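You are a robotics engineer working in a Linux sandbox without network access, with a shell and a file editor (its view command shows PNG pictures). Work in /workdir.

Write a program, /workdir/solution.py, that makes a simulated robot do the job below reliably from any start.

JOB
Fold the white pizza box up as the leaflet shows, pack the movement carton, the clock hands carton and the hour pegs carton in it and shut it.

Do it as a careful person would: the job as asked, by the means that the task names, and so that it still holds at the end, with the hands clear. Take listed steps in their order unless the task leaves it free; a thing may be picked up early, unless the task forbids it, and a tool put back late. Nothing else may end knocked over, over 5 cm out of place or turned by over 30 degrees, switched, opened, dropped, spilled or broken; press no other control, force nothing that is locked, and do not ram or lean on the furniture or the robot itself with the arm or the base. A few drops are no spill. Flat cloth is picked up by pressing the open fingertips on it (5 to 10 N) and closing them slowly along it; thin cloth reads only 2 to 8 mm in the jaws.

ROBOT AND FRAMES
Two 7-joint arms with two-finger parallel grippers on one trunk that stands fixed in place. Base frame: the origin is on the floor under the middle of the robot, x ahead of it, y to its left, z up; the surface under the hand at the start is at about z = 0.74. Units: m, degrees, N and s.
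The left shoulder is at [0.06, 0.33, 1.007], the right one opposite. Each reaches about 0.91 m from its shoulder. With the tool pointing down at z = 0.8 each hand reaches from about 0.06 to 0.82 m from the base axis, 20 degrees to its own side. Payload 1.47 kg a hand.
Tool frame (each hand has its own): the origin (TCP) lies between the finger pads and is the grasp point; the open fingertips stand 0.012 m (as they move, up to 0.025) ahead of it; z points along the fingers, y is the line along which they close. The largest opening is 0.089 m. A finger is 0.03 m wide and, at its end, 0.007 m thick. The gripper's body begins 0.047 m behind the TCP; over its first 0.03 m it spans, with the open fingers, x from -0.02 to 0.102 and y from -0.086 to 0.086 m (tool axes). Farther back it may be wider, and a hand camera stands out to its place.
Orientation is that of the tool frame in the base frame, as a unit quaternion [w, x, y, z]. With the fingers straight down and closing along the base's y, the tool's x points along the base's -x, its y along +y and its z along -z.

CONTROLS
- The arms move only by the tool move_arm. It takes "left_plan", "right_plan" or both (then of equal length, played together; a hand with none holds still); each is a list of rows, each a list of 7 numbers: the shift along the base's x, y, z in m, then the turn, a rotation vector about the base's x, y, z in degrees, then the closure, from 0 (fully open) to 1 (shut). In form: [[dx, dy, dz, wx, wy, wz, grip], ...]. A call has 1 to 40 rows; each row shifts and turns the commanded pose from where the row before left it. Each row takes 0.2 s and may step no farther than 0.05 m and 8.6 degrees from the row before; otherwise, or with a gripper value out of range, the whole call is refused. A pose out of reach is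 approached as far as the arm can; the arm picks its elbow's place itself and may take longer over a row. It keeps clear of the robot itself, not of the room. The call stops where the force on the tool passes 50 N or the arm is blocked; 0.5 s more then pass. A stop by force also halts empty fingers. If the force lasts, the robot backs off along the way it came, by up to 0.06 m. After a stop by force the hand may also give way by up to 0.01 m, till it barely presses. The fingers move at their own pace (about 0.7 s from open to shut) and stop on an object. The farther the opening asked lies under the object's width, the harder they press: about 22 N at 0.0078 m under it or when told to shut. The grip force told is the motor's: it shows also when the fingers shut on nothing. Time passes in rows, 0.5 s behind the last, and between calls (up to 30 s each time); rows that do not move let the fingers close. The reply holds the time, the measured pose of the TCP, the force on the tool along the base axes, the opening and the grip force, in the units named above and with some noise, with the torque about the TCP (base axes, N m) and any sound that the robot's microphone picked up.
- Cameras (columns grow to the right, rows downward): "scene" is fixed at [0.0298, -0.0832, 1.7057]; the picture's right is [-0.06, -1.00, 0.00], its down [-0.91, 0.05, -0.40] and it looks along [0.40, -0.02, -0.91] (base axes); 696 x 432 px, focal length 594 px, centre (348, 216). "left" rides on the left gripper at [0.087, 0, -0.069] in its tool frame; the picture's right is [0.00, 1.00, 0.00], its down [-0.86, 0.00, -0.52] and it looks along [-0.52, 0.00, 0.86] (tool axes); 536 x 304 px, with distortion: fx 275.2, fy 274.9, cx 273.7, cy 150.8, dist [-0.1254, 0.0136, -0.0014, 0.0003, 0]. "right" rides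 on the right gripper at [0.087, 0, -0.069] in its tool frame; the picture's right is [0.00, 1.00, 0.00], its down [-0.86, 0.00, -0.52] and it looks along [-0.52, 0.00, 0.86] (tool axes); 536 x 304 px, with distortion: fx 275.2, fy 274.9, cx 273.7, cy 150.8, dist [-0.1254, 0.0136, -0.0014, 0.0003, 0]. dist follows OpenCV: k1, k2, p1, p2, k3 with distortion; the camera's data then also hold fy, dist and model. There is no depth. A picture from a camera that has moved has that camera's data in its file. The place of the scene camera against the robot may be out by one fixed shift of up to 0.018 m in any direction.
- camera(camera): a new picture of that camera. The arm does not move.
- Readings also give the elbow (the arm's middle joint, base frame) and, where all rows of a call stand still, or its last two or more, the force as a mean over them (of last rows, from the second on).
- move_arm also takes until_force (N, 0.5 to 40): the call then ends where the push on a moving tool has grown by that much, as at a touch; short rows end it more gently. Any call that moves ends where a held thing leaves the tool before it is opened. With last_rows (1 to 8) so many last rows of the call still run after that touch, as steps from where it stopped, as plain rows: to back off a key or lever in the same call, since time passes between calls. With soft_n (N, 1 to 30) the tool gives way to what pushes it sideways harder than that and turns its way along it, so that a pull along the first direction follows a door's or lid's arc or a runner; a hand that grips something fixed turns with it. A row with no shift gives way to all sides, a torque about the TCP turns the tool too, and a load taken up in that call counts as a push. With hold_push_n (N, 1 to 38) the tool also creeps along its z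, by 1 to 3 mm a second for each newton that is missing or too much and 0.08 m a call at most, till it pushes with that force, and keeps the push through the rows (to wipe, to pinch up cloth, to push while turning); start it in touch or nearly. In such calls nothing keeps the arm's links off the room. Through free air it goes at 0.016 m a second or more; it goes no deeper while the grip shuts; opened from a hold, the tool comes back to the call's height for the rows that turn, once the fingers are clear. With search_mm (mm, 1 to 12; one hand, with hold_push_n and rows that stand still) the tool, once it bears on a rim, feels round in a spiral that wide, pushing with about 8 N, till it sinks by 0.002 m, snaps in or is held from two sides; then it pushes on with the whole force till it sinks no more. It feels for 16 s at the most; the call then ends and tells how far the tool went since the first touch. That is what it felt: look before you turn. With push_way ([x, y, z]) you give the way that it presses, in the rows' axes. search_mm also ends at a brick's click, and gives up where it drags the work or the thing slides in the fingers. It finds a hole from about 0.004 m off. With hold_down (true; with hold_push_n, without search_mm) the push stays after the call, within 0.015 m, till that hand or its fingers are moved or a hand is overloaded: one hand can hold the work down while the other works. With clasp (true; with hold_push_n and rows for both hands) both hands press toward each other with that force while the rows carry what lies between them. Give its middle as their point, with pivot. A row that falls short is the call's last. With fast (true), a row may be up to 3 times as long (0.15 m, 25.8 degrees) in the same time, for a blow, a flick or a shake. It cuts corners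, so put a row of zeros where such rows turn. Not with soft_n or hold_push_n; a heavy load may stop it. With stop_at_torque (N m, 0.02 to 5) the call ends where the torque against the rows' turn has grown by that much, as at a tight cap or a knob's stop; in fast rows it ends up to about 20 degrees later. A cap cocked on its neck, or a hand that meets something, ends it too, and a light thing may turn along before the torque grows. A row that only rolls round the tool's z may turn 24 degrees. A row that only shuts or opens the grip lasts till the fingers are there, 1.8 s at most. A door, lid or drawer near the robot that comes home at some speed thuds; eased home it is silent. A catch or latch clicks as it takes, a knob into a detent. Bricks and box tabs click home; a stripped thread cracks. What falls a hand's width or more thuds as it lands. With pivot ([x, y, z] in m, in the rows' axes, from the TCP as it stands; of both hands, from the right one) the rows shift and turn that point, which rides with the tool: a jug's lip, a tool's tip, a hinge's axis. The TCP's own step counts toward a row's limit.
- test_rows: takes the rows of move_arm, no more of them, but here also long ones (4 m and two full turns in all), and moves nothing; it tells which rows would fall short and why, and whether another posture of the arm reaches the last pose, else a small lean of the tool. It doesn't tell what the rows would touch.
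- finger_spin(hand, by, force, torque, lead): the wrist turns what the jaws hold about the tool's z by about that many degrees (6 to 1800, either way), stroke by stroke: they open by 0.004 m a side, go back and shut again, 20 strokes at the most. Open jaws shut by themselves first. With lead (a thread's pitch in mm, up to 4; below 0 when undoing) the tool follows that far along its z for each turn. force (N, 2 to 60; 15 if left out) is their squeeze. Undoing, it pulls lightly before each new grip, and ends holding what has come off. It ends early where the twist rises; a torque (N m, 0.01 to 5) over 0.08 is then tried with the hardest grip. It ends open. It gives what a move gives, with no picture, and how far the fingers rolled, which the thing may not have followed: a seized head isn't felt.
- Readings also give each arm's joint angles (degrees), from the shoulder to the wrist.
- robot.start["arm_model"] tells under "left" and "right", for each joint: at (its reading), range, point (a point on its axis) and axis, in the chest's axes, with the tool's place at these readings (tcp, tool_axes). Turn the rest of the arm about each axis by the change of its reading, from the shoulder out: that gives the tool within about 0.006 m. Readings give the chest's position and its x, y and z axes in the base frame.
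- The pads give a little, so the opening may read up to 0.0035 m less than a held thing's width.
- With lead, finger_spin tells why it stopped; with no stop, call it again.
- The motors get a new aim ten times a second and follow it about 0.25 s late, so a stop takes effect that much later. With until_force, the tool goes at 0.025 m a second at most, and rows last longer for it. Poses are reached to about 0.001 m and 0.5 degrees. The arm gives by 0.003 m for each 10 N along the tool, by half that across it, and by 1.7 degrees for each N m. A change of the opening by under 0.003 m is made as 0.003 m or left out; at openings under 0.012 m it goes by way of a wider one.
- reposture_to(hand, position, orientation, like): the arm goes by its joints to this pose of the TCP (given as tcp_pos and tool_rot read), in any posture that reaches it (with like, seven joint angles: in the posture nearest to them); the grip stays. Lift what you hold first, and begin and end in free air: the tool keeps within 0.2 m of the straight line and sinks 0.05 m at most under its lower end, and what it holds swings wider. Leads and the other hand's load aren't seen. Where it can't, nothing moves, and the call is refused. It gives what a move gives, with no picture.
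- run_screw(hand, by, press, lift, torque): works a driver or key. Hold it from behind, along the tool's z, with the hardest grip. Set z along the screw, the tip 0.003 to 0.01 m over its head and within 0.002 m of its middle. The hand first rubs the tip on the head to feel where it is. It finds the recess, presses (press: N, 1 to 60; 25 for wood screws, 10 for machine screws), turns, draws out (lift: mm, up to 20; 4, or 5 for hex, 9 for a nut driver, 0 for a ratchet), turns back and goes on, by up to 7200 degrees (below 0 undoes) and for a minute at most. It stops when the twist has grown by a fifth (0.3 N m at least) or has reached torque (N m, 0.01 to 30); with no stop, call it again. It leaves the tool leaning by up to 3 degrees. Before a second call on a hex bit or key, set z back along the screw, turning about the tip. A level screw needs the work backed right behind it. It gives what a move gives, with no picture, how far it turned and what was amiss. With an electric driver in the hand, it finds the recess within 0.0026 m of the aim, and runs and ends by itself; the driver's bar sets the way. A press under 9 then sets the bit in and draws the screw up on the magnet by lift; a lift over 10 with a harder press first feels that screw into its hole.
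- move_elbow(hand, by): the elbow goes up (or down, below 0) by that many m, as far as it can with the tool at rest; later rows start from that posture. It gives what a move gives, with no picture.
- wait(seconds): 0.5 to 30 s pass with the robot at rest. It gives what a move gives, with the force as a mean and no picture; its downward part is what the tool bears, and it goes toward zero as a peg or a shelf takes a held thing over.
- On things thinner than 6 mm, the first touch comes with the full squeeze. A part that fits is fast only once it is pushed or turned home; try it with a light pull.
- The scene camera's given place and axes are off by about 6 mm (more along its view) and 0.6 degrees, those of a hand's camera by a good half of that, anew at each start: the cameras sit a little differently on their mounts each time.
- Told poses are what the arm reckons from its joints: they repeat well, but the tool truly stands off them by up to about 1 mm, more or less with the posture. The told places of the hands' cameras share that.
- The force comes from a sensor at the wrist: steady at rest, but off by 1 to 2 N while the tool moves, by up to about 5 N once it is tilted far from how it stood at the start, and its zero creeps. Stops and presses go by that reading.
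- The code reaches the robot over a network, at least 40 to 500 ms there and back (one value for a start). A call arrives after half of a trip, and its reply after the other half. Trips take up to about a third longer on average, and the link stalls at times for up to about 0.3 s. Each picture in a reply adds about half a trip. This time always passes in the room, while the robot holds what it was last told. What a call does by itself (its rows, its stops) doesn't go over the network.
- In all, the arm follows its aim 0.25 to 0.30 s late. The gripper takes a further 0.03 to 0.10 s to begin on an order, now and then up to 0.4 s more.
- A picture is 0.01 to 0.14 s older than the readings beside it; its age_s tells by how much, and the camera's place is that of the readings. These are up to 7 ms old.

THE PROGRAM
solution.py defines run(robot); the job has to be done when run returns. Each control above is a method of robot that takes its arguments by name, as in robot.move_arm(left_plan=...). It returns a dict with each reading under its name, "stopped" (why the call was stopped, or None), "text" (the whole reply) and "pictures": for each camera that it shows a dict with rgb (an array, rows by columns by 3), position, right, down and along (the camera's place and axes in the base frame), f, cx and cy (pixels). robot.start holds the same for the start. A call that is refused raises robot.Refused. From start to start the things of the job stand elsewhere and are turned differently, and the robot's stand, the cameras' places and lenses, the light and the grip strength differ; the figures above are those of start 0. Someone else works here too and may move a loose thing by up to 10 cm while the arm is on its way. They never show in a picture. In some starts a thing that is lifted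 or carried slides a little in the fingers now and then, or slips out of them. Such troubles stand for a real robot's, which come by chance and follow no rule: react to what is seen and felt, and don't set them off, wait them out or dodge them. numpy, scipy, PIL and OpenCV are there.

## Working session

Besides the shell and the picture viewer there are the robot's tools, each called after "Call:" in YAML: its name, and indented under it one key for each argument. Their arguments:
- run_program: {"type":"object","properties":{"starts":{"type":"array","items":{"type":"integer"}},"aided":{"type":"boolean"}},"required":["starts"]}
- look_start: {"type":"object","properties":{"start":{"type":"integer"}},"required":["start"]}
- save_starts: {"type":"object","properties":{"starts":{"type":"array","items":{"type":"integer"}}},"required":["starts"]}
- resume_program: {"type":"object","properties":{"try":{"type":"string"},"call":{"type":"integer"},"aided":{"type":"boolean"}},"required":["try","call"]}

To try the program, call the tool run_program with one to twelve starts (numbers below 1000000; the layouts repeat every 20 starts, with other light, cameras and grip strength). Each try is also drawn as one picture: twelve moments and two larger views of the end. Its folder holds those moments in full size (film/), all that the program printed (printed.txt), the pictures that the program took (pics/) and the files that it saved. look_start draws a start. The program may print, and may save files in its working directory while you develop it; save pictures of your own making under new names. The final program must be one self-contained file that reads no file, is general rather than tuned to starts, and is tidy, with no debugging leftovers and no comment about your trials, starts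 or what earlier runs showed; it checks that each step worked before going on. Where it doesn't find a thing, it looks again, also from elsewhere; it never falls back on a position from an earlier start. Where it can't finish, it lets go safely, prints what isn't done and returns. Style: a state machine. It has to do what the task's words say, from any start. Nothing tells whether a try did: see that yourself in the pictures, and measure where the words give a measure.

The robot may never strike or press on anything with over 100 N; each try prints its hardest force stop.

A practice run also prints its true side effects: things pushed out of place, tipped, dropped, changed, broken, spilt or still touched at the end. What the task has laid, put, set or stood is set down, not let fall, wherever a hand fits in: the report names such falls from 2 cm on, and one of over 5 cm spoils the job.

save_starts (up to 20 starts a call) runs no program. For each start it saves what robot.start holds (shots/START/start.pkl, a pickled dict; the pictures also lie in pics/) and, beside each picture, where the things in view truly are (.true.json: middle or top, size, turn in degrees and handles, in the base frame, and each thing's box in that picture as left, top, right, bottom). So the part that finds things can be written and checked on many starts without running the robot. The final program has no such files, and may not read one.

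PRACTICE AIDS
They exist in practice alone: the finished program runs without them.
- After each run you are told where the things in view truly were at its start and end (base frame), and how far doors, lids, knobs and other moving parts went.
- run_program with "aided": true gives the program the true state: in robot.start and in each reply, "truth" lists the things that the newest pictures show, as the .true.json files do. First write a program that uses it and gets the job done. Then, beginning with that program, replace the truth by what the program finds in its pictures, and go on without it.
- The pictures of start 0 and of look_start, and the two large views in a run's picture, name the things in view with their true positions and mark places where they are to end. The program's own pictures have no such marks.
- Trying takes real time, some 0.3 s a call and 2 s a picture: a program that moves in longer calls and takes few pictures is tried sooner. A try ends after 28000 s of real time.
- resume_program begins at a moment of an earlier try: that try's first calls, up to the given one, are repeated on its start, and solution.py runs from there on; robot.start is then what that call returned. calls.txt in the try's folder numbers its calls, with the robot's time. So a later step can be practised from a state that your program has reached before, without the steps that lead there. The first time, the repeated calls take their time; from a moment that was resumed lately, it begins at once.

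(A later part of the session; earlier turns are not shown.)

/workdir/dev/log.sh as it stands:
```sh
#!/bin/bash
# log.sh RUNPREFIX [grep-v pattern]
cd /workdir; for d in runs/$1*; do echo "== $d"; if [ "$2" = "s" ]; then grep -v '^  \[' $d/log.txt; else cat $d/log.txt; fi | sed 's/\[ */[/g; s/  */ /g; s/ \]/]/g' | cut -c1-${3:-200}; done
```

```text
truly, at the end (base frame, m): white pizza box middle [0.364, -0.144, 0.742], turned -173.0 degrees; white pizza box inside top [0.365, -0.145, 0.743], turned -173.0 degrees; clock hands carton middle [0.475, 0.163, 0.76], turned 100.0 degrees; hour pegs carton middle [0.401, 0.15, 0.761], turned 100.0 degrees; white pizza box right front ear middle [0.244, -0.042, 0.766], turned to -20.6 degrees (shut 90.0, open 0.0); white pizza box left back ear middle [0.482, -0.245, 0.765], turned to -12.2 degrees (shut 90.0, open 0.0); white pizza box left side middle [0.462, -0.132, 0.766], turned to 85.8 degrees (shut 90.0, open 0.0); white pizza box back wall middle [0.378, -0.259, 0.741], turned to -0.0 degrees (shut 90.0, open 0.0); white pizza box right side middle [0.268, -0.155, 0.766], turned to 88.1 degrees (shut 90.0, open 0.0); white pizza box right back ear middle [0.272, -0.27, 0.766], turned to -20.6 degrees (shut 90.0, open 0.0); white pizza box front wall middle [0.35, -0.028, 0.742], turned to 0.0 degrees (shut 90.0, open 0.0); white pizza box wall top middle [0.347, -0.001, 0.742], turned to -0.0 degrees (shut 90.0, open 0.0); white pizza box inner wall middle [0.344, 0.027, 0.742], turned to -0.0 degrees (shut 90.0, open 0.0); white pizza box lid middle [0.392, -0.369, 0.741], turned to -0.0 degrees (shut 90.0, open 0.0); white pizza box left lid wing middle [0.503, -0.359, 0.742], turned to 0.0 degrees (shut 90.0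, open 0.0); white pizza box left front ear middle [0.454, -0.015, 0.766], turned to -12.2 degrees (shut 90.0, open 0.0)
truly, parts that move: white pizza box back wall turns from 90 (shut) to 0 (open) degrees: -0 at the start, -0 to -0 on the way, -0 at the end; white pizza box left side turns from 90 (shut) to 0 (open) degrees: 0 at the start, 0 to 146.5 on the way, 85.8 at the end; white pizza box front wall turns from 90 (shut) to 0 (open) degrees: -0 at the start, -0 to -0 on the way, 0 at the end; white pizza box right side turns from 90 (shut) to 0 (open) degrees: 0 at the start, 0 to 149.8 on the way, 88.1 at the end; white pizza box left back ear turns from 90 (shut) to 0 (open) degrees: 0 at the start, -27.9 to 0 on the way, -12.2 at the end; white pizza box wall top turns from 90 (shut) to 0 (open) degrees: -0 at the start, -0 to -0 on the way, -0 at the end; white pizza box right back ear turns from 90 (shut) to 0 (open) degrees: 0 at the start, -42.1 to 0 on the way, -20.6 at the end; white pizza box left front ear turns from 90 (shut) to 0 (open) degrees: -0 at the start, -27.9 to -0 on the way, -12.2 at the end
turn in the near front ear: the left hand fell short in row 18 (row 18: the arm would meet the robot's body; short by 0.004 m and 8.0 degrees)
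turn in the near front ear: the left hand fell short in row 2 (row 2: the arm would meet the robot's body; short by 0.003 m and 6.0 degrees)
turn in the near front ear: the left hand fell short in row 2 (row 2: the arm would meet the robot's body; short by 0.003 m and 6.0 degrees)
turn in the near front ear: the left hand fell short in row 2 (row 2: the arm would meet the robot's body; short by 0.003 m and 6.0 degrees)
turn in the near front ear: the left hand fell short in row 2 (row 2: the arm would meet the robot's body; short by 0.003 m and 6.0 degrees)
turn in the near front ear: the left hand fell short in row 2 (row 2: the arm would meet the robot's body; short by 0.003 m and 6.0 degrees)
Not done: turn in the near front ear, turn in the far front ear, turn in the near back ear, turn in the far back ear, fold and lock the front wall, raise the near wing, raise the far wing, raise the lid's flap, pack the first carton, pack the second carton, pack the third carton, crease the back wall, shut the lid, take the hands away

start 82: the program ran to its end; ended at 1179 s after 517 calls; force stops 0; side effects: none; picture: runs/095_start82/film.png
truly, at the start (base frame, m): white pizza box middle [0.492, -0.262, 0.741], turned -178.0 degrees; movement carton middle [0.473, 0.001, 0.763], turned 9.0 degrees; white pizza box inside top [0.492, -0.263, 0.743], turned -178.0 degrees; clock hands carton middle [0.459, 0.085, 0.76], turned 9.0 degrees; hour pegs carton middle [0.447, 0.159, 0.761], turned 9.0 degrees; order goods board middle [0.46, 0.08, 0.746], turned 9.0 degrees; white pizza box right side middle [0.371, -0.266, 0.741], turned to 0.0 degrees (shut 90.0, open 0.0); white pizza box back wall middle [0.496, -0.378, 0.741], turned to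 -0.0 degrees (shut 90.0, open 0.0); white pizza box front wall middle [0.488, -0.145, 0.741], turned to -0.0 degrees (shut 90.0, open 0.0); white pizza box right back ear middle [0.375, -0.381, 0.741], turned to 0.0 degrees (shut 90.0, open 0.0); white pizza box left side middle [0.613, -0.258, 0.741], turned to 0.0 degrees (shut 90.0, open 0.0); white pizza box right front ear middle [0.367, -0.148, 0.741], turned to -0.0 degrees (shut 90.0, open 0.0); white pizza box wall top middle [0.487, -0.118, 0.741], turned to -0.0 degrees (shut 90.0, open 0.0); white pizza box inner wall middle [0.486, -0.09, 0.741], turned to 0.0 degrees (shut 90.0, open 0.0); white pizza box left back ear middle [0.617, -0.373, 0.741], turned to 0.0 degrees (shut 90.0, open 0.0); white pizza box left front ear middle [0.609, -0.14, 0.741], turned to -0.0 degrees (shut 90.0, open 0.0)
truly, at the end (base frame, m): white pizza box middle [0.418, -0.196, 0.741], turned -172.0 degrees; white pizza box back wall middle [0.431, -0.288, 0.766], turned to 87.5 degrees (shut 90.0, open 0.0); white pizza box left back ear middle [0.498, -0.274, 0.766], turned to 89.4 degrees (shut 90.0, open 0.0); white pizza box right lid wing middle [0.33, -0.212, 0.771], turned to 96.7 degrees (shut 90.0, open 0.0); white pizza box right side middle [0.322, -0.209, 0.766], turned to 89.7 degrees (shut 90.0, open 0.0); white pizza box lid middle [0.419, -0.203, 0.79], turned to 92.9 degrees (shut 90.0, open 0.0); green cloth middle [0.582, 0.329, 0.757], its own corners [[0.541, 0.444, 0.741], [0.57, 0.353, 0.74], [0.698, 0.233, 0.741], [0.517, 0.293, 0.741]], 25% lying open; white pizza box left lid wing middle [0.507, -0.188, 0.771], turned to 96.4 degrees (shut 90.0, open 0.0); white pizza box left side middle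 [0.514, -0.183, 0.766], turned to 89.9 degrees (shut 90.0, open 0.0); white pizza box wall top middle [0.406, -0.109, 0.791], turned to 90.4 degrees (shut 90.0, open 0.0); white pizza box lid flap middle [0.407, -0.117, 0.769], turned to 86.8 degrees (shut 90.0, open 0.0)
truly, parts that move: white pizza box right side turns from 90 (shut) to 0 (open) degrees: 0 at the start, 0 to 144.1 on the way, 89.7 at the end; white pizza box back wall turns from 90 (shut) to 0 (open) degrees: -0 at the start, -0.1 to 90.5 on the way, 87.5 at the end; white pizza box front wall turns from 90 (shut) to 0 (open) degrees: -0 at the start, -0 to 90.5 on the way, 89.4 at the end; white pizza box right back ear turns from 90 (shut) to 0 (open) degrees: 0 at the start, -22.2 to 152.7 on the way, 89.4 at the end; white pizza box left side turns from 90 (shut) to 0 (open) degrees: 0 at the start, 0 to 151.7 on the way, 89.9 at the end; white pizza box right front ear turns from 90 (shut) to 0 (open) degrees: -0 at the start, -22.3 to 147.5 on the way, 89.6 at the end; white pizza box wall top turns from 90 (shut) to 0 (open) degrees: -0 at the start, -0 to 96.6 on the way, 90.4 at the end; white pizza box inner wall turns from 90 (shut) to 0 (open) degrees: 0 at the start, 0 to 110.4 on the way, 88.8 at the end
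The box is folded, packed and shut.

start 89: the program ran to its end; ended at 1240 s after 589 calls; force stops 0; side effects: none; picture: runs/095_start89/film.png
truly, at the start (base frame, m): white pizza box middle [0.546, -0.247, 0.741], turned 152.0 degrees; movement carton middle [0.65, 0.045, 0.763], turned 78.0 degrees; white pizza box inside top [0.545, -0.249, 0.743], turned 152.0 degrees; clock hands carton middle [0.567, 0.063, 0.76], turned 78.0 degrees; hour pegs carton middle [0.494, 0.078, 0.761], turned 78.0 degrees; white pizza box right back ear middle [0.384, -0.292, 0.741], turned to 0.0 degrees (shut 90.0, open 0.0); white pizza box right side middle [0.439, -0.19, 0.741], turned to 0.0 degrees (shut 90.0, open 0.0); white pizza box back wall middle [0.491, -0.35, 0.741], turned to -0.0 degrees (shut 90.0, open 0.0); order goods board middle [0.572, 0.062, 0.746], turned 78.0 degrees; white pizza box right lid wing middle [0.339, -0.398, 0.741], turned to 0.0 degrees (shut 90.0, open 0.0); white pizza box right front ear middle [0.495, -0.087, 0.741], turned to -0.0 degrees (shut 90.0, open 0.0); white pizza box lid middle [0.438, -0.447, 0.741], turned to -0.0 degrees (shut 90.0, open 0.0); white pizza box front wall middle [0.601, -0.145, 0.741], turned to -0.0 degrees (shut 90.0, open 0.0); green cloth middle [0.632, 0.33, 0.757], its own corners [[0.591, 0.444, 0.741], [0.62, 0.353, 0.74], [0.748, 0.233, 0.741], [0.567, 0.293, 0.741]], 25% lying open; white pizza box wall top middle [0.614, -0.121, 0.741], turned to -0.0 degrees (shut 90.0, open 0.0); white pizza box left back ear middle [0.597, -0.407, 0.741], turned to 0.0 degrees (shut 90.0, open 0.0)
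truly, at the end (base frame, m): white pizza box middle [0.482, -0.176, 0.741], turned -173.0 degrees; movement carton middle [0.506, -0.139, 0.754], turned -173.0 degrees; white pizza box inside top [0.482, -0.178, 0.743], turned -173.0 degrees; clock hands carton middle [0.427, -0.188, 0.751], turned -83.0 degrees; hour pegs carton middle [0.517, -0.213, 0.752], turned 7.0 degrees; white pizza box wall top middle [0.471, -0.089, 0.791], turned to 89.8 degrees (shut 90.0, open 0.0); white pizza box front wall middle [0.47, -0.085, 0.766], turned to 89.4 degrees (shut 90.0, open 0.0); white pizza box inner wall middle [0.471, -0.092, 0.766], turned to 89.4 degrees (shut 90.0, open 0.0); white pizza box right front ear middle [0.404, -0.097, 0.766], turned to 89.6 degrees (shut 90.0, open 0.0); white pizza box right side middle [0.386, -0.189, 0.766], turned to 89.4 degrees (shut 90.0, open 0.0); white pizza box left side middle [0.578, -0.164, 0.766], turned to 89.2 degrees (shut 90.0, open 0.0); white pizza box lid flap middle [0.523, -0.494, 0.76], turned to 69.4 degrees (shut 90.0, open 0.0); white pizza box right back ear middle [0.425, -0.276, 0.766], turned to 84.1 degrees (shut 90.0, open 0.0); order goods board middle [0.572, 0.062, 0.746], turned 78.0 degrees; white pizza box left back ear middle [0.562, -0.257, 0.766], turned to 86.1 degrees (shut 90.0, open 0.0); white pizza box back wall middle [0.497, -0.292, 0.742], turned to 0.0 degrees (shut 90.0, open 0.0)
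truly, parts that move: white pizza box right back ear turns from 90 (shut) to 0 (open) degrees: 0 at the start, -27.8 to 147.3 on the way, 84.1 at the end; white pizza box right side turns from 90 (shut) to 0 (open) degrees: 0 at the start, 0 to 146 on the way, 89.4 at the end; white pizza box back wall turns from 90 (shut) to 0 (open) degrees: -0 at the start, -0.4 to 0.1 on the way, 0 at the end; white pizza box right lid wing turns from 90 (shut) to 0 (open) degrees: 0 at the start, 0 to 164.1 on the way, 96 at the end; white pizza box right front ear turns from 90 (shut) to 0 (open) degrees: -0 at the start, -27.8 to 149.2 on the way, 89.6 at the end; white pizza box lid turns from 90 (shut) to 0 (open) degrees: -0 at the start, -0.1 to 4.2 on the way, 0 at the end; white pizza box front wall turns from 90 (shut) to 0 (open) degrees: -0 at the start, -0 to 90.6 on the way, 89.4 at the end; white pizza box wall top turns from 90 (shut) to 0 (open) degrees: -0 at the start, -0 to 94.9 on the way, 89.8 at the end
raise the lid's flap: the edge slipped off the finger
Not done: crease the back wall, shut the lid, take the hands away

start 91: the program ran to its end; ended at 969 s after 489 calls; force stops 0; side effects: none; picture: runs/095_start91/film.png
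truly, at the start (base frame, m): white pizza box middle [0.477, -0.269, 0.741], turned 162.0 degrees; movement carton middle [0.593, 0.138, 0.763], turned 88.0 degrees; white pizza box inside top [0.476, -0.271, 0.743], turned 162.0 degrees; clock hands carton middle [0.508, 0.14, 0.76], turned 88.0 degrees; hour pegs carton middle [0.433, 0.142, 0.761], turned 88.0 degrees; order goods board middle [0.513, 0.14, 0.746], turned 88.0 degrees; white pizza box right side middle [0.362, -0.231, 0.741], turned to 0.0 degrees (shut 90.0, open 0.0); white pizza box right back ear middle [0.326, -0.341, 0.741], turned to 0.0 degrees (shut 90.0, open 0.0); white pizza box right front ear middle [0.398, -0.12, 0.741], turned to -0.0 degrees (shut 90.0, open 0.0); white pizza box back wall middle [0.44, -0.38, 0.741], turned to -0.0 degrees (shut 90.0, open 0.0); white pizza box front wall middle [0.513, -0.159, 0.741], turned to -0.0 degrees (shut 90.0, open 0.0); white pizza box wall top middle [0.522, -0.132, 0.741], turned to -0.0 degrees (shut 90.0, open 0.0); white pizza box inner wall middle [0.53, -0.106, 0.741], turned to 0.0 degrees (shut 90.0, open 0.0); white pizza box left side middle [0.592, -0.307, 0.741], turned to 0.0 degrees (shut 90.0, open 0.0); green cloth middle [0.582, 0.379, 0.757], its own corners [[0.541, 0.494, 0.741], [0.57, 0.403, 0.74], [0.698, 0.283, 0.741], [0.517, 0.343, 0.741]], 25% lying open; white pizza box right lid wing middle [0.299, -0.454, 0.741], turned to 0.0 degrees (shut 90.0, open 0.0)
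truly, at the end (base frame, m): white pizza box middle [0.49, -0.176, 0.741], turned 164.0 degrees; white pizza box back wall middle [0.465, -0.265, 0.766], turned to 87.5 degrees (shut 90.0, open 0.0); green cloth middle [0.582, 0.379, 0.757], its own corners [[0.541, 0.494, 0.741], [0.57, 0.403, 0.74], [0.698, 0.283, 0.741], [0.517, 0.343, 0.741]], 25% lying open; white pizza box left back ear middle [0.532, -0.28, 0.766], turned to 89.4 degrees (shut 90.0, open 0.0); white pizza box lid middle [0.488, -0.183, 0.79], turned to 92.8 degrees (shut 90.0, open 0.0); white pizza box right side middle [0.397, -0.149, 0.766], turned to 89.3 degrees (shut 90.0, open 0.0); white pizza box left lid wing middle [0.575, -0.205, 0.771], turned to 97.6 degrees (shut 90.0, open 0.0); white pizza box left side middle [0.583, -0.203, 0.766], turned to 89.3 degrees (shut 90.0, open 0.0)
truly, parts that move: white pizza box right side turns from 90 (shut) to 0 (open) degrees: 0 at the start, 0 to 149.1 on the way, 89.3 at the end; white pizza box right back ear turns from 90 (shut) to 0 (open) degrees: 0 at the start, -39.1 to 154.5 on the way, 89.4 at the end; white pizza box right front ear turns from 90 (shut) to 0 (open) degrees: -0 at the start, -39.2 to 151.4 on the way, 89.6 at the end; white pizza box back wall turns from 90 (shut) to 0 (open) degrees: -0 at the start, -0.1 to 90.5 on the way, 87.5 at the end; white pizza box front wall turns from 90 (shut) to 0 (open) degrees: -0 at the start, -0 to 90.7 on the way, 89.4 at the end; white pizza box wall top turns from 90 (shut) to 0 (open) degrees: -0 at the start, -0 to 97.3 on the way, 90.7 at the end; white pizza box inner wall turns from 90 (shut) to 0 (open) degrees: 0 at the start, 0 to 110.4 on the way, 88.5 at the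 end; white pizza box left side turns from 90 (shut) to 0 (open) degrees: 0 at the start, 0 to 145.7 on the way, 89.3 at the end
The box is folded, packed and shut.

start 93: the program ran to its end; ended at 1059 s after 501 calls; force stops 0; side effects: none; picture: runs/095_start93/film.png
truly, at the start (base frame, m): white pizza box middle [0.504, -0.232, 0.741], turned -179.0 degrees; movement carton middle [0.56, 0.075, 0.763], turned 81.0 degrees; white pizza box inside top [0.504, -0.233, 0.743], turned -179.0 degrees; clock hands carton middle [0.476, 0.089, 0.76], turned 81.0 degrees; hour pegs carton middle [0.402, 0.101, 0.761], turned 81.0 degrees; white pizza box back wall middle [0.506, -0.348, 0.741], turned to -0.0 degrees (shut 90.0, open 0.0); white pizza box right side middle [0.382, -0.234, 0.741], turned to 0.0 degrees (shut 90.0, open 0.0); white pizza box left side middle [0.625, -0.229, 0.741], turned to 0.0 degrees (shut 90.0, open 0.0); white pizza box right back ear middle [0.385, -0.35, 0.741], turned to 0.0 degrees (shut 90.0, open 0.0); white pizza box front wall middle [0.501, -0.115, 0.741], turned to -0.0 degrees (shut 90.0, open 0.0); white pizza box left back ear middle [0.627, -0.345, 0.741], turned to 0.0 degrees (shut 90.0, open 0.0); white pizza box wall top middle [0.5, -0.088, 0.741], turned to -0.0 degrees (shut 90.0, open 0.0); order goods board middle [0.481, 0.088, 0.746], turned 81.0 degrees; white pizza box right front ear middle [0.38, -0.117, 0.741], turned to -0.0 degrees (shut 90.0, open 0.0); white pizza box left front ear middle [0.622, -0.112, 0.741], turned to -0.0 degrees (shut 90.0, open 0.0); white pizza box lid middle [0.509, -0.459, 0.741], turned to 0.0 degrees (shut 90.0, open 0.0)
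truly, at the end (base frame, m): white pizza box middle [0.491, -0.176, 0.741], turned 171.0 degrees; white pizza box back wall middle [0.477, -0.268, 0.766], turned to 87.5 degrees (shut 90.0, open 0.0); green cloth middle [0.582, 0.329, 0.757], its own corners [[0.541, 0.444, 0.741], [0.57, 0.353, 0.74], [0.698, 0.233, 0.741], [0.517, 0.293, 0.741]], 25% lying open; white pizza box left back ear middle [0.546, -0.275, 0.766], turned to 89.4 degrees (shut 90.0, open 0.0); white pizza box right lid wing middle [0.401, -0.166, 0.771], turned to 94.0 degrees (shut 90.0, open 0.0); white pizza box lid middle [0.49, -0.183, 0.79], turned to 92.8 degrees (shut 90.0, open 0.0); white pizza box right side middle [0.396, -0.162, 0.766], turned to 91.1 degrees (shut 90.0, open 0.0); white pizza box left lid wing middle [0.579, -0.194, 0.771], turned to 96.6 degrees (shut 90.0, open 0.0)
truly, parts that move: white pizza box back wall turns from 90 (shut) to 0 (open) degrees: -0 at the start, -0.7 to 90.5 on the way, 87.5 at the end; white pizza box right side turns from 90 (shut) to 0 (open) degrees: 0 at the start, 0 to 146.5 on the way, 91.1 at the end; white pizza box left side turns from 90 (shut) to 0 (open) degrees: 0 at the start, 0 to 147.1 on the way, 89.5 at the end; white pizza box right back ear turns from 90 (shut) to 0 (open) degrees: 0 at the start, -27.9 to 150.9 on the way, 89.5 at the end; white pizza box front wall turns from 90 (shut) to 0 (open) degrees: -0 at the start, -0 to 90.8 on the way, 89.4 at the end; white pizza box left back ear turns from 90 (shut) to 0 (open) degrees: 0 at the start, -28.7 to 153.3 on the way, 89.4 at the end; white pizza box wall top turns from 90 (shut) to 0 (open) degrees: -0 at the start, -0 to 97.3 on the way, 92.7 at the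 end; white pizza box right front ear turns from 90 (shut) to 0 (open) degrees: -0 at the start, -27.9 to 150.5 on the way, 89.6 at the end
The box is folded, packed and shut.
```

```bash
cd /workdir; dev/log.sh 095_start79 x 230 | awk '/STATE 8/{f=1} f' | head -48; echo; dev/log.sh 095_start80 x 230 | awk '/STATE 3/{f=1} f' | head -24
```

```text
STATE 8 raise the near wing try 1 call 338 t 743 14:02:58
 PLAN margin 18 box [417.8 -279.8 0.3] -> [419. -220. 16.] work right cam-90 lean0@-180 [-73. -247. 18.] hold left cam180 lean35@90 [0. -180. 7.] 2.6s
 LOOK 341 seen 0.93 moved [0.1 -0.7 -0.1] err 0.4 0.8 -0.07 
 [342] 756 slide_box l[-99.3 0.3 64.8] F[-1. -0.1 0.] w36
 [343] 758 lower_to l[-99. -0.2 30.3] F[-1. 0.1 0.1] w36
 [344] 760 slide_box l[-98.7 -0.2 30.2] F[-1. 0.4 0.3] w3
 [345] 763 slide_box l[-93.8 33.5 30.] F[-1.2 -0.5 0.4] w3
 [346] 764 slide_box l[-98.7 0. 30.2] F[-1. 0.1 0.1] w36
 [347] 766 lift_off l[-99.5 0.2 124.8] F[-0.9 0.2 0.1] w36
 LOOK 348 seen 0.81 moved [-1.7 -0.7 -0.2] err 0.7 0.4 -0.07 
 PLAN margin 19 box [417.3 -220.7 15.8] work right cam-90 lean0@-180 [-73. -247. 18.] hold left cam180 lean35@90 [0. -180. 7.] 0.0s
 [350] 772 raise_elbow left elbow off 36 left hand out of reach, approached as far as the arm can=row 1
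 LOOK 353 seen 0.91 moved [-0.6 -0.1 -0.1] err 0.1 0.2 -0.23 
 [354] 777 come_down_on l[-0.3 -139. 62.8] F[-0.8 0.6 -0.8] w0
 [355] 780 lower_to l[0.6 -173. 20.6] F[-0.9 0.2 -0.4] w0
 [356] 782 touch_down l[-0.4 -177.2 5.7] F[-1. 0.4 0.2] w0 STOP touch
 [357] 784 press l[-0.5 -177.4 4.8] F[-0.9 0.6 10.] w0
 [358] 785 press l[-0.5 -177.4 4.7] F[-0.8 2.5 25.6] w0
 [359] 787 press l[-0.3 -177.5 5.7] F[-1.1 1. 1.7] w0 mean 29 STOP stopped in row 3 (left hand): the arm was blocked (hand on something outside); the commanded pose is now the measured one
PRINT raise the near wing: stopped in row 3 (left hand): the arm was blocked (hand on something outside); the commanded pose is now the measured one
 [360] 789 lift_off l[-2.5 -92.9 124.6] F[-0.8 0.2 -0.2] w0
FAILED raise the near wing
STATE 8 raise the near wing try 2 call 360 t 789 14:03:37
 PLAN margin 19 box [416.7 -220.9 15.7] work right cam-90 lean0@-180 [-73. -247. 18.] hold left cam180 lean35@90 [0. -180. 7.] 0.0s
 LOOK 362 seen 0.94 moved [0.1 -1.2 0.] err -0.4 0.6 -0.16 
 [363] 793 come_down_on l[-0.2 -138.8 63.7] F[-0.8 0.2 -0.7] w0
 [364] 796 lower_to l[-0.5 -172.4 18.8] F[-0.9 0.6 -0.3] w0
 [365] 798 touch_down l[-0.6 -178.8 5.6] F[-1.2 -0.1 0.7] w0 STOP touch
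 [366] 800 press l[-0.2 -178.7 4.8] F[-2. 0.2 9.8] w0
 [367] 802 press l[-0.2 -178.7 4.7] F[-3.3 6.6 26.5] w0
 [368] 804 press l[0.1 -178. 5.8] F[-1.4 1. 1.6] w0 mean 29 STOP stopped in row 3 (left hand): the arm was blocked (hand on something outside); the commanded pose is now the measured one
PRINT raise the near wing: stopped in row 3 (left hand): the arm was blocked (hand on something outside); the commanded pose is now the measured one
 [369] 806 lift_off l[-2.4 -92.5 124.8] F[-0.9 -0.1 -0.3] w0
FAILED raise the near wing
STATE 8 raise the near wing try 3 call 369 t 806 14:03:52
 PLAN margin 18 box [416.8 -222. 15.7] work right cam-90 lean0@-180 [-73. -247. 18.] hold left cam180 lean35@90 [0. -180. 7.] 0.0s
 LOOK 371 seen 0.92 moved [0.9 -1.2 0.] err -0.5 1.1 -0.12 
 [372] 810 come_down_on l[0. -139.7 64.8] F[-0.8 0. -0.6] w0
 [373] 813 lower_to l[0.3 -172.5 18.4] F[-0.9 0.2 -0.2] w0
 [374] 815 touch_down l[0.4 -176.9 5.9] F[-1.3 0.4 0.3] w0 STOP touch
 [375] 816 press l[0.5 -177.1 4.7] F[-1.7 0.4 9.7] w0
 [376] 818 press l[0.5 -177. 4.6] F[-1.8 1.7 25.2] w0
 [377] 820 press l[1. -176.7 5.7] F[-1.3 0.9 1.5] w0 mean 29 STOP stopped in row 3 (left hand): the arm was blocked (hand on something outside); the commanded pose is now the measured one
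PRINT raise the near wing: stopped in row 3 (left hand): the arm was blocked (hand on something outside); the commanded pose is now the measured one
 [378] 822 lift_off l[-1.4 -92.1 124.4] F[-0.7 -0. -0.3] w0
FAILED raise the near wing
STATE 8 raise the near wing try 4 call 378 t 822 14:04:06
 PLAN margin 16 box [417.7 -223.2 15.8] work right cam-90 lean0@-180 [-73. -247. 18.] hold left cam180 lean35@90 [0. -180. 7.] 0.0s

STATE 3 turn in the near front ear try 1 call 158 t 309 13:52:14
 PLAN margin 24 box [365.3 -140.3 7.1] work left cam0 lean0@-180 [-65. 63. 23.] hold right cam-0 lean12@-90 [40. -50. 4.] 0.0s
 [160] 318 fly l[-124.4 97.8 125.1] F[0.1 -0.2 0.1] w0 left hand out of reach, approached as far as the arm can=row 18 (row 18: the arm would meet the robot's body; short by 0.004 m and 8.0 degrees)
PRINT turn in the near front ear: the left hand fell short in row 18 (row 18: the arm would meet the robot's body; short by 0.004 m and 8.0 degrees)
FAILED turn in the near front ear
STATE 3 turn in the near front ear try 2 call 160 t 318 13:52:26
 PLAN margin 24 box [365.3 -140.3 7.1] work left cam0 lean0@-180 [-65. 63. 23.] hold right cam-0 lean12@-90 [40. -50. 4.] 0.0s
 [161] 320 fly l[-124.4 97.9 125.1] F[-0.1 -0.2 0.3] w0 left hand out of reach, approached as far as the arm can=row 2 (row 2: the arm would meet the robot's body; short by 0.003 m and 6.0 degrees)
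PRINT turn in the near front ear: the left hand fell short in row 2 (row 2: the arm would meet the robot's body; short by 0.003 m and 6.0 degrees)
FAILED turn in the near front ear
STATE 3 turn in the near front ear try 3 call 161 t 320 13:52:29
 PLAN margin 24 box [365.3 -140.3 7.1] work left cam0 lean0@-180 [-65. 63. 23.] hold right cam-0 lean12@-90 [40. -50. 4.] 0.0s
 [162] 322 fly l[-124.4 97.9 125.1] F[-0.1 -0.2 0.2] w0 left hand out of reach, approached as far as the arm can=row 2 (row 2: the arm would meet the robot's body; short by 0.003 m and 6.0 degrees)
PRINT turn in the near front ear: the left hand fell short in row 2 (row 2: the arm would meet the robot's body; short by 0.003 m and 6.0 degrees)
FAILED turn in the near front ear
STATE 3 turn in the near front ear try 4 call 162 t 322 13:52:31
 PLAN margin 24 box [365.3 -140.3 7.1] work left cam0 lean0@-180 [-65. 63. 23.] hold right cam-0 lean12@-90 [40. -50. 4.] 0.0s
 [163] 324 fly l[-124.4 97.9 125.1] F[-0.2 -0.2 0.3] w0 left hand out of reach, approached as far as the arm can=row 2 (row 2: the arm would meet the robot's body; short by 0.003 m and 6.0 degrees)
PRINT turn in the near front ear: the left hand fell short in row 2 (row 2: the arm would meet the robot's body; short by 0.003 m and 6.0 degrees)
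FAILED turn in the near front ear
STATE 3 turn in the near front ear try 5 call 163 t 324 13:52:34
 PLAN margin 24 box [365.3 -140.3 7.1] work left cam0 lean0@-180 [-65. 63. 23.] hold right cam-0 lean12@-90 [40. -50. 4.] 0.0s
 [164] 326 fly l[-124.4 97.9 125.1] F[0.1 -0.1 0.3] w0 left hand out of reach, approached as far as the arm can=row 2 (row 2: the arm would meet the robot's body; short by 0.003 m and 6.0 degrees)
PRINT turn in the near front ear: the left hand fell short in row 2 (row 2: the arm would meet the robot's body; short by 0.003 m and 6.0 degrees)
```

```bash
cd /workdir; dev/log.sh 095_start89 x 200 | awk '/STATE 10/{f=1} f' | grep -v "^ \[" | head -50; dev/log.sh 095_start89 x 200 | awk '/STATE 14/{f=1} f' | head -30
```

```text
STATE 10 raise the lid's flap try 1 call 351 t 739 14:02:27
 PLAN margin 24 box [482.6 -180.1 8.1] work right cam0 lean0@-180 [0. -294. 19.] hold left cam180 lean35@90 [0. -155. 7.] 0.0s
 LOOK 355 seen 0.84 moved [-0.6 1.6 -0.1] err 1.5 -1.8 0.23 wt 76/90 iw 103/89
 LOOK 362 seen 0.88 moved [-0.2 0.2 -0.2] err 0.4 -1.1 0.08 wt 76/90 iw 103/89
 LOOK 374 seen 0.89 lead 23 moved [-0.1 0.2 -0.2] err 0.3 -1.1 0.03 wt 76/90 iw 103/89 flap 12/14
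FAILED raise the lid's flap
STATE 10 raise the lid's flap try 2 call 375 t 782 14:03:07
 PLAN margin 24 box [481.7 -178.1 7.7] work right cam0 lean0@-180 [0. -294. 19.] hold left cam180 lean35@90 [0. -175. 7.] 0.0s
 LOOK 379 seen 0.90 lead 32 moved [-0.3 1.5 -0.] err 1.0 -1.3 0.06 wt 76/90 iw 103/89 flap 17/14
 LOOK 386 seen 0.87 moved [0.1 -0.2 -0.1] err 1.0 -1.0 -0.05 wt 76/90 iw 103/89
PRINT raise the lid's flap: the edge slipped off the finger
FAILED raise the lid's flap
STATE 10 raise the lid's flap try 3 call 395 t 819 14:03:43
 PLAN margin 24 box [481.4 -176.8 7.6] work right cam0 lean0@-180 [0. -294. 19.] hold left cam180 lean35@90 [0. -175. 7.] 0.0s
 LOOK 398 seen 0.91 lead 42 moved [-0.6 1. -0.2] err 0.8 -2.0 -0.07 wt 76/90 iw 103/89 flap 29/26
 LOOK 405 seen 0.86 moved [0.4 -0.9 -0.] err 1.2 -1.4 -0.10 wt 76/90 iw 103/89
 LOOK 414 seen 0.95 lead 22 moved [-0.4 0.4 -0.1] err 0.7 -1.0 -0.18 wt 76/90 iw 103/89 flap 69/69
 DONE 415
STATE 11 pack the first carton try 1 call 415 t 859 14:04:21
 PLAN margin 24 box [480.8 -176.2 7.3] work left cam180 lean0@-180 [30. 33. 6.] hold - 0.0s
 LOOK 418 seen 0.57 moved [-0.3 1.7 0.1] err 1.0 -1.4 0.16 wt 76/90 iw 103/89
 CARTON 421 movem [651. 42. 77.] floor 10 h 22 misfit 0.6 true [650. 45. 23.] 78.0 0
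 CARTON 421 clock [567. 60. 78.] floor 9 h 16 misfit 0.3 true [567. 63. 20.] 78.0 0
 CARTON 421 hour [495. 77. 77.] floor 12 h 18 misfit 0.4 true [494. 78. 21.] 78.0 0
 CARTON 421 movem [651. 42. 77.] floor 10 h 22 misfit 0.6 true [650. 45. 23.] 78.0 0
 CARTON 424 movem [651. 43. 78.] floor 13 h 22 misfit 0.9 true [650. 45. 23.] 78.0 0
 CARTON 427 movem [510. -137. 7.] floor 63 h 22 misfit 0.9 true [508. -137. 75.] -173.0 0
 LOOK 433 seen 0.60 moved [-0.5 1.4 0.1] err 0.7 -1.0 0.14 wt 76/90 iw 103/89
 CARTON 433 movem [506. -136. 7.] floor -0 h 22 misfit 0.5 true [504. -135. 14.] -173.0 0
 DONE 433
STATE 12 pack the second carton try 1 call 433 t 900 14:04:53
 PLAN margin 24 box [480. -173.1 7.4] work left cam-90 lean0@-180 [-57. -4. 6.] hold - 0.0s
 LOOK 435 seen 0.89 moved [-0.7 -1.1 -0.1] err -0.0 -2.1 0.05 wt 76/90 iw 103/89
 CARTON 437 clock [568. 60. 78.] floor 9 h 16 misfit 0.4 true [567. 63. 20.] 78.0 0
 CARTON 437 hour [494. 77. 78.] floor 12 h 18 misfit 0.5 true [494. 78. 21.] 78.0 0
 CARTON 437 clock [568. 60. 78.] floor 9 h 16 misfit 0.4 true [567. 63. 20.] 78.0 0
 CARTON 440 clock [568. 60. 78.] floor 12 h 16 misfit 0.7 true [567. 63. 20.] 78.0 0
 CARTON 443 clock [423. -186. 97.] floor 64 h 16 misfit 0.7 true [423. -186. 73.] -83.0 1
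 LOOK 449 seen 0.92 moved [-0.1 -0.2 0.1] err 0.2 -2.3 -0.04 wt 76/90 iw 103/89
 CARTON 449 clock [424. -184. 97.] floor -1 h 16 misfit 0.4 true [424. -184. 11.] -83.0 0
 DONE 449
STATE 13 pack the third carton try 1 call 449 t 935 14:05:20
 PLAN margin 24 box [479.2 -174.4 7.4] work right cam0 lean0@-180 [30. -40. 6.] hold - 0.0s
 LOOK 453 seen 0.76 moved [0.2 2.3 -0.3] err 0.3 0.1 -0.31 wt 76/90 iw 103/89
 CARTON 456 hour [494. 76. 78.] floor 10 h 18 misfit 0.6 true [494. 78. 21.] 78.0 0
 CARTON 456 hour [494. 76. 78.] floor 10 h 18 misfit 0.6 true [494. 78. 21.] 78.0 0
 CARTON 459 hour [494. 76. 78.] floor 10 h 18 misfit 0.9 true [494. 78. 21.] 78.0 0
 CARTON 462 hour [515. -207. 8.] floor 63 h 18 misfit 0.8 true [517. -206. 74.] 8.0 0
 LOOK 468 seen 0.70 moved [-0. 0.1 -0.] err 0.3 0.2 -0.32 wt 76/90 iw 103/89
 CARTON 468 hour [512. -209. 7.] floor -4 h 18 misfit 0.8 true [515. -208. 12.] 7.0 0
STATE 14 crease the back wall try 1 call 468 t 972 14:05:50
 PLAN margin 24 box [479.3 -172. 7.1] work right cam0 lean5@-90 [0. -16. 227.] hold left cam73 lean30@90 [-20. 15. 11.] 0.0s
 LOOK 472 seen 0.83 moved [0.7 -0.5 0.1] err 1.0 -0.4 -0.24 wt 76/90 iw 103/89
 [473] 983 come_down_on l[-20.1 47.1 65.1] F[-0.3 2.4 0.7] w0
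 [474] 986 lower_to l[-19.6 20.4 18.2] F[-0.1 2.1 0.2] w0
 [475] 988 touch_down l[-19.7 17.9 11.] F[-0.3 1.8 1.] w0 STOP touch
 [476] 989 press l[-19.8 18.4 10.4] F[0.1 0.9 5.7] w0
 [477] 990 press l[-19.8 18.4 10.2] F[-0.4 2.6 15.8] w0
 [478] 991 press l[-19.8 18.4 10.2] F[-0.3 1.7 18.2] w0 mean 18
 LOOK 479 seen 0.73 moved [0.3 -0.2 0.1] err 0.6 -0.2 -0.06 wt 76/90 iw 103/89
 [480] 993 hook_lid r[-0.1 -313.1 105.3] F[-0.8 0.2 -1.1] w60
 [481] 997 lower_to r[0.3 -313.1 34.9] F[-0.4 -0.2 -0.1] w60
 [482] 998 hook_lid r[-0.2 -295.8 34.8] F[-0.6 -0.3 -0.7] w60
 [483] 1003 hook_lid r[0.1 -15.9 224.1] F[-0.4 0.5 -0.7] w60
 [484] 1007 hook_lid l[-20.2 18.7 10.2] F[-0.6 2. 18.5] w0
 [485] 1009 hook_lid r[0.4 -232.4 155.1] F[0.1 0.6 -0.3] w60
 [486] 1010 hook_lid r[0. -232.3 215.4] F[-0.4 0.5 -0.8] w60
 [487] 1012 hook_lid r[-0.4 -361.9 215.5] F[-0.8 0.9 -0.5] w60
 LOOK 488 seen 0.87 lead 41 moved [-0.1 -0.1 0.] err 0.5 -0.4 -0.02 wt 76/90 iw 103/89 bw -0/0 lid 0/-0 flap 68/69
 [489] 1018 lift_off l[-20.4 82.6 125.5] F[-0.1 2.5 0.3] w0
FAILED crease the back wall
STATE 14 crease the back wall try 2 call 489 t 1018 14:06:37
 PLAN margin 24 box [480.1 -172.8 7.3] work right cam0 lean5@-90 [0. -16. 227.] hold left cam73 lean30@90 [-20. 15. 11.] 0.0s
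 LOOK 492 seen 0.84 lead 58 moved [0.1 -0.4 -0.1] err 0.7 -0.8 -0.15 wt 76/90 iw 103/89 bw -1/0 lid 1/-0 flap 69/69
 [493] 1027 come_down_on l[-20.1 48. 64.3] F[-0.1 2. 0.3] w0
 [494] 1030 lower_to l[-19.8 20. 17.2] F[-0.4 2.5 0.5] w0
 [495] 1031 touch_down l[-19. 17.9 11.2] F[0.2 2.3 0.9] w0 STOP touch
 [496] 1032 press l[-19.6 18.2 10.6] F[1.3 1.5 5.] w0
 [497] 1034 press l[-19.6 18.2 10.4] F[1.6 1.3 16.3] w0
 [498] 1035 press l[-19.6 18.2 10.3] F[1.1 2.3 17.7] w0 mean 18
```

```bash
cd /workdir; dev/log.sh 095_start89 x 160 | awk '/STATE 10/{f=1} /STATE 11/{f=0} f' | grep -v "come_down\|lower_to l\|LOOK" | head -52; echo; for d in runs/08[49]* runs/095*; do echo -n "$(awk '/STATE 10/{f=1} /STATE 11/{f=0} f' $d/log.txt | grep -o 'flap [0-9-]*/[0-9-]*' | sed 's/flap //' | tr '\n' ',') "; done
```

```text
STATE 10 raise the lid's flap try 1 call 351 t 739 14:02:27
 PLAN margin 24 box [482.6 -180.1 8.1] work right cam0 lean0@-180 [0. -294. 19.] hold left cam180 lean35@90 [0. -155. 7.] 0.0s
 [358] 752 touch_down l[-0.7 -153.2 5.9] F[-0.7 2. 1.1] w0 STOP touch
 [359] 754 press l[-0.7 -152.7 4.6] F[-0.9 0.3 9.8] w0
 [360] 756 press l[-0.7 -152.7 4.3] F[-2.4 4.6 26.1] w0
 [361] 757 press l[-0.7 -152.7 4.4] F[-2.1 3.1 29.1] w0 mean 29
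 [363] 759 get_under r[-3.7 -316.1 64.2] F[-0.3 -0.3 -0.7] w89
 [364] 762 lower_to r[-3.8 -316.1 8.3] F[-0.7 -0.1 -1.] w89
 [365] 764 touch_down r[-4.1 -316.2 2.5] F[-0.3 0.1 -0.7] w89 STOP touch
 [366] 766 get_under r[-2.7 -309.6 1.7] F[0.5 -6.8 2.8] w89 mean 6
 [367] 767 get_under r[-2.5 -309.4 3.] F[1.8 -9. -0.2] w89
 [368] 769 get_under r[3. -308.5 2.8] F[1.1 -10.9 -0.6] w89
 [369] 772 get_under r[0.5 -307.4 24.8] F[0.6 -11.2 -1.3] w89
 [370] 774 lift_flap r[-1.3 -282.4 33.4] F[-0.4 -0.1 -0.7] w48
 [371] 776 lift_flap l[0.2 -152.6 4.6] F[-2.6 4.5 30.5] w0 r[-1.2 -282. 33.3] F[-0.3 -0.3 -0.9] w48
 [372] 777 lift_flap r[-1.4 -296.2 77.2] F[-0.7 0.1 -1.] w48
 [373] 779 check r[0.6 -360.9 125.9] F[-0.7 -0. -0.9] w0
 [375] 782 lift_off l[-4.8 -63.8 121.8] F[-0.6 1.6 0.8] w0
FAILED raise the lid's flap
STATE 10 raise the lid's flap try 2 call 375 t 782 14:03:07
 PLAN margin 24 box [481.7 -178.1 7.7] work right cam0 lean0@-180 [0. -294. 19.] hold left cam180 lean35@90 [0. -175. 7.] 0.0s
 [382] 795 touch_down l[0.6 -172.6 5.8] F[-1. 1.5 0.8] w0 STOP touch
 [383] 797 press l[0.3 -171.8 4.8] F[-1. 3.3 10.6] w0
 [384] 799 press l[0.4 -171.7 4.6] F[-1. 4.7 25.2] w0
 [385] 800 press l[0.3 -171.7 4.6] F[-2.2 6.4 30.3] w0 mean 29
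 [387] 802 get_under r[-3.2 -316. 65.2] F[-0.4 0.3 -0.3] w89
 [388] 805 lower_to r[-4.3 -315.9 7.1] F[-0.7 0.3 -0.8] w88
 [389] 807 touch_down r[-4. -316.3 2.3] F[-0.8 0.2 -0.4] w89 STOP touch
 [390] 809 get_under r[-2.6 -308. 1.6] F[0.6 -8.5 1.7] w89 mean 6
 [391] 810 get_under r[-1.6 -306.6 3.5] F[2. -8.7 0.9] w89
 [392] 812 get_under r[4.1 -305.6 4.1] F[1.1 -10.1 2.2] w89
 [393] 815 get_under r[0.3 -293.3 24.6] F[-0.5 -6.8 0.8] w89
PRINT raise the lid's flap: the edge slipped off the finger
 [394] 817 retreat r[-0.4 -291.5 124.5] F[-0.7 0.5 -1.3] w89
 [395] 819 lift_off l[-3.4 -83. 121.5] F[-0.7 2.1 0.2] w0
FAILED raise the lid's flap
STATE 10 raise the lid's flap try 3 call 395 t 819 14:03:43
 PLAN margin 24 box [481.4 -176.8 7.6] work right cam0 lean0@-180 [0. -294. 19.] hold left cam180 lean35@90 [0. -175. 7.] 0.0s
 [401] 832 touch_down l[0.8 -171.1 5.9] F[-0.2 1.7 0.9] w0 STOP touch
 [402] 834 press l[0.8 -170.6 5.1] F[0.5 0.7 9.9] w0
 [403] 836 press l[0.8 -170.7 4.8] F[-0.3 5.2 25.3] w0
 [404] 837 press l[0.8 -170.7 4.5] F[-0.2 4. 29.6] w0 mean 29
 [406] 839 overbend r[0.8 -359.9 75.] F[-0.6 0.5 -0.5] w0
 [407] 842 lower_to r[-0.8 -360.7 2.8] F[-0.6 -0.2 0.6] w0
 [408] 845 overbend r[0.5 -304.2 30.1] F[-1.5 -1.6 3.8] w0
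 [409] 846 overbend r[0.5 -302.4 28.9] F[-1.5 -0.8 4.2] w0
 [410] 851 overbend l[0.7 -169.8 4.5] F[-0.4 4.3 29.6] w0 r[0.5 -301.8 28.6] F[-1.5 -0.5 3.8] w0
 [411] 852 overbend r[-0.3 -326.8 33.3] F[-0.5 -0.3 2.3] w0
 [412] 854 overbend r[0.1 -326.9 76.6] F[-0.8 -0.1 -1.] w0
 [413] 856 check r[-0.5 -359.7 124.3] F[-0.8 0.3 -1.] w0
 [415] 859 lift_off l[-1.7 -81.5 120.7] F[-0.3 2.1 0.8] w0
 DONE 415

52/51, 56/56, 56/56, 55/56, 59/60, 51/52, 53/54, 51/52, 54/55, 55/56,  54/54, 54/55, 53/50,  53/54, 2/11,13/11,53/54, 52/53, 52/52, 54/54, 57/57, 54/55,   55/56, 12/14,17/14,29/26,69/69, 55/55, 54/53, 
```

```bash
cd /workdir; dev/log.sh 095_start70 x 200 | awk '/STATE 7/{f=1} /STATE 8/{f=0} f' | grep -B12 -A22 "passed its limit at" | head -44; dev/log.sh 095_start55 x 200 | awk '/STATE 1 /{exit} 1' | head -30
```

```text
 [290] 560 get_under l[0.4 156.8 24.1] F[-0.5 4.9 0.1] w63
 [291] 564 crease_strip l[-0.4 34.9 81.3] F[1.1 0.9 2.6] w62
 [292] 566 crease_strip l[-0.7 34.9 81.1] F[-0.7 0.5 2.] w62 r[0.9 -58.5 4.1] F[-0.1 -2.5 30.9] w0
 [293] 568 crease_strip l[0.3 116.4 71.6] F[-0.3 0.3 0.] w62
 [294] 569 crease_strip l[0.5 136.2 111.5] F[0. 0. -0.1] w62
 [295] 571 check l[-1.1 131. 150.] F[-0.2 -0.2 -0.1] w62
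 LOOK 296 seen 0.94 lead 19 moved [0.1 -0.2 -0.] err -1.4 2.1 0.06 fw 48/37 wt 12/31 iw 3/2
 [297] 573 curl_strip l[1.1 174.9 65.] F[-0.1 -0.4 0.2] w0
 [298] 576 curl_strip l[-0.9 82.2 74.8] F[-0.9 0.9 3.6] w0
 [299] 579 curl_strip l[-0.8 72.3 55.4] F[-0.7 -1.1 7.5] w0
 [300] 581 curl_strip l[-0.7 72.4 54.6] F[-0.8 -1.4 6.8] w0 r[0.8 -58.2 4.1] F[0.9 -2.4 27.7] w0
 [301] 583 curl_strip l[0.4 47.3 46.9] F[-0.1 0.9 2.9] w0
 [302] 586 curl_strip l[-1.2 61.4 22.] F[-0.2 -3.1 3.3] w0 STOP stopped in row 15 (right hand): the force on the tool passed its limit at 50 N (the readings are from after the stop); the commanded pos
PRINT fold and lock the front wall: stopped in row 15 (right hand): the force on the tool passed its limit at 50 N (the readings are from after the stop); the commanded pose is now the measured one
 [303] 589 retreat l[-0.9 61.3 126.] F[0. -0.6 -0.1] w0
 [304] 591 lift_off r[-0.8 -137.5 125.8] F[-0.2 -0.1 -0.1] w0
FAILED fold and lock the front wall
STATE 7 fold and lock the front wall try 2 call 304 t 591 13:58:57
 PLAN margin 18 box [354.7 -301.7 16.2] work left cam0 lean12@-90 [0. 91. 18.] hold right cam-0 lean35@-90 [0. -55. 7.] 0.0s
 [306] 594 raise_elbow left elbow off 23 left hand out of reach, approached as far as the arm can=row 1
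 LOOK 308 seen 0.92 lead 40 moved [-0.6 1.4 0.1] err -0.6 -0.3 0.07 fw 49/49 wt 55/55 iw 29/28
 [309] 597 come_down_on r[-0.2 -95.5 64.6] F[0.1 -0. -0.2] w0
 [310] 600 lower_to r[0.7 -62.9 18.1] F[0.3 -0.3 -0.3] w0
 [311] 602 touch_down r[-0.2 -57.9 6.1] F[-0.4 -0.3 0.6] w0 STOP touch
 [312] 603 press r[0.2 -59.1 4.4] F[0. -2.8 6.9] w0
 [313] 604 press r[0.2 -59.2 3.7] F[-0.7 -3.1 23.6] w0
 [314] 606 press r[0.2 -59.2 3.7] F[0.8 -2.6 30.5] w0 mean 29
 LOOK 315 seen 0.90 moved [-0.3 0.2 -0.] err -0.8 -1.0 -0.02 
 [316] 607 curl_strip l[0.6 174.8 65.5] F[-0.3 -0.3 0.1] w0
 [317] 610 curl_strip l[-0.4 82. 74.1] F[-0.3 -0.3 0.9] w0
 [318] 613 curl_strip l[-0.5 73.6 53.7] F[-0.3 -2.6 7.4] w0
 [319] 615 curl_strip l[-0.5 73.7 53.7] F[-0.4 -2.3 7.5] w0 r[0.6 -59.4 3.7] F[-0.8 -2.9 28.7] w0
 [320] 617 curl_strip l[0.9 46.5 46.1] F[0. 0.1 1.7] w0
 [321] 620 curl_strip l[-0.4 71.6 15.2] F[-0.1 -0.7 0.] w0
 [322] 624 curl_strip l[-0.3 71.5 15.3] F[-0.2 -0.8 0.] w0 r[0.6 -59.3 3.7] F[0.4 -2. 28.7] w0
 [323] 625 curl_strip l[-0.3 53. 18.2] F[0.1 -0.2 -0.1] w0
== runs/095_start55
STATE 0 find the things try 1 call 0 t 0 13:44:45
 [2] 3 raise_elbow left elbow off 69 left hand out of reach, approached as far as the arm can=row 1
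 [7] 10 raise_elbow left elbow off 65 left hand out of reach, approached as far as the arm can=row 1
 [12] 16 raise_elbow left elbow off 63 left hand out of reach, approached as far as the arm can=row 1
 [18] 37 raise_elbow right elbow off 64 right hand out of reach, approached as far as the arm can=row 1
 SEEN [(113, 146), (163, 197), (74, 107), (123, 151), (60, 72), (94, 94), (105, 131), (96, 100), (57, 77), (83, 84), (44, 75), (75, 77)]
 CARTON 28 movem [355. 162. 98.] floor 12 h 22 misfit 0.5 true [355. 162. 23.] -82.0 0
 CARTON 28 clock [440. 176. 98.] floor 10 h 16 misfit 0.5 true [439. 173. 20.] -82.0 0
 CARTON 28 hour [514. 183. 98.] floor 12 h 18 misfit 0.6 true [513. 184. 21.] -82.0 0
 LOOK 31 seen 1.00 moved [0.1 -0. -0.1] err 1.2 1.1 -0.01 
 [32] 73 come_down_on l[-0.3 0.5 65.5] F[-0.2 -0.4 0.] w80
 [33] 76 lower_to l[-0.1 0.4 17.5] F[-0.3 0.1 -0.1] w80
 [34] 78 touch_down l[-0.1 -0.4 3.1] F[-0.5 0.3 0.9] w80 STOP touch
 [35] 80 press l[0. -0.4 3.] F[0. -0.7 5.3] w81
 [36] 82 press l[-0.4 -0.7 2.7] F[-0.8 -0.2 14.2] w82
 [37] 83 press l[-0.7 -0.7 2.5] F[-0.8 -0.7 16.6] w83 mean 16
 [38] 86 slide_box l[13.9 -55.1 -9.1] F[-1. 3.5 7.8] w84
 [39] 88 lift_off l[-4.7 4. 60.7] F[-0.5 0. -0.2] w79 STOP stopped in row 6 (left hand): the held thing left the tool; the commanded pose is now the measured one
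 [40] 90 lift_off l[-5.2 4.4 93.2] F[-0.2 0.1 0.1] w79
 LOOK 41 FAILED
PRINT find the things: the box is not where it was
 [42] 92 retreat l[-5. 4.2 124.6] F[-0.4 -0.3 -0.2] w79
 SURVEY [446. -120. -8.] err 3.5 -28.0 12.13 edge 246.0 leaflet [636. -60. -1.5] [-0.9 -2.7 3. 0.4 0.2 -0. 0.2 -0.8] [-1.5 0.4 12. 0.5 -0.1 -0.2 -0.2 0.7]
FAILED find the things
STATE 0 find the things try 2 call 42 t 92 13:46:32
 [49] 113 raise_elbow right elbow off 52 right hand out of reach, approached as far as the arm can=row 1
 [54] 119 raise_elbow right elbow off 54 right hand out of reach, approached as far as the arm can=row 1
 LOOK 56 seen 0.93 moved [-2.1 29. -11.9] err 1.5 1.1 0.19 
 LOOK 56 seen 0.93 moved [-2.1 29. -11.9] err 1.5 1.1 0.19 
```

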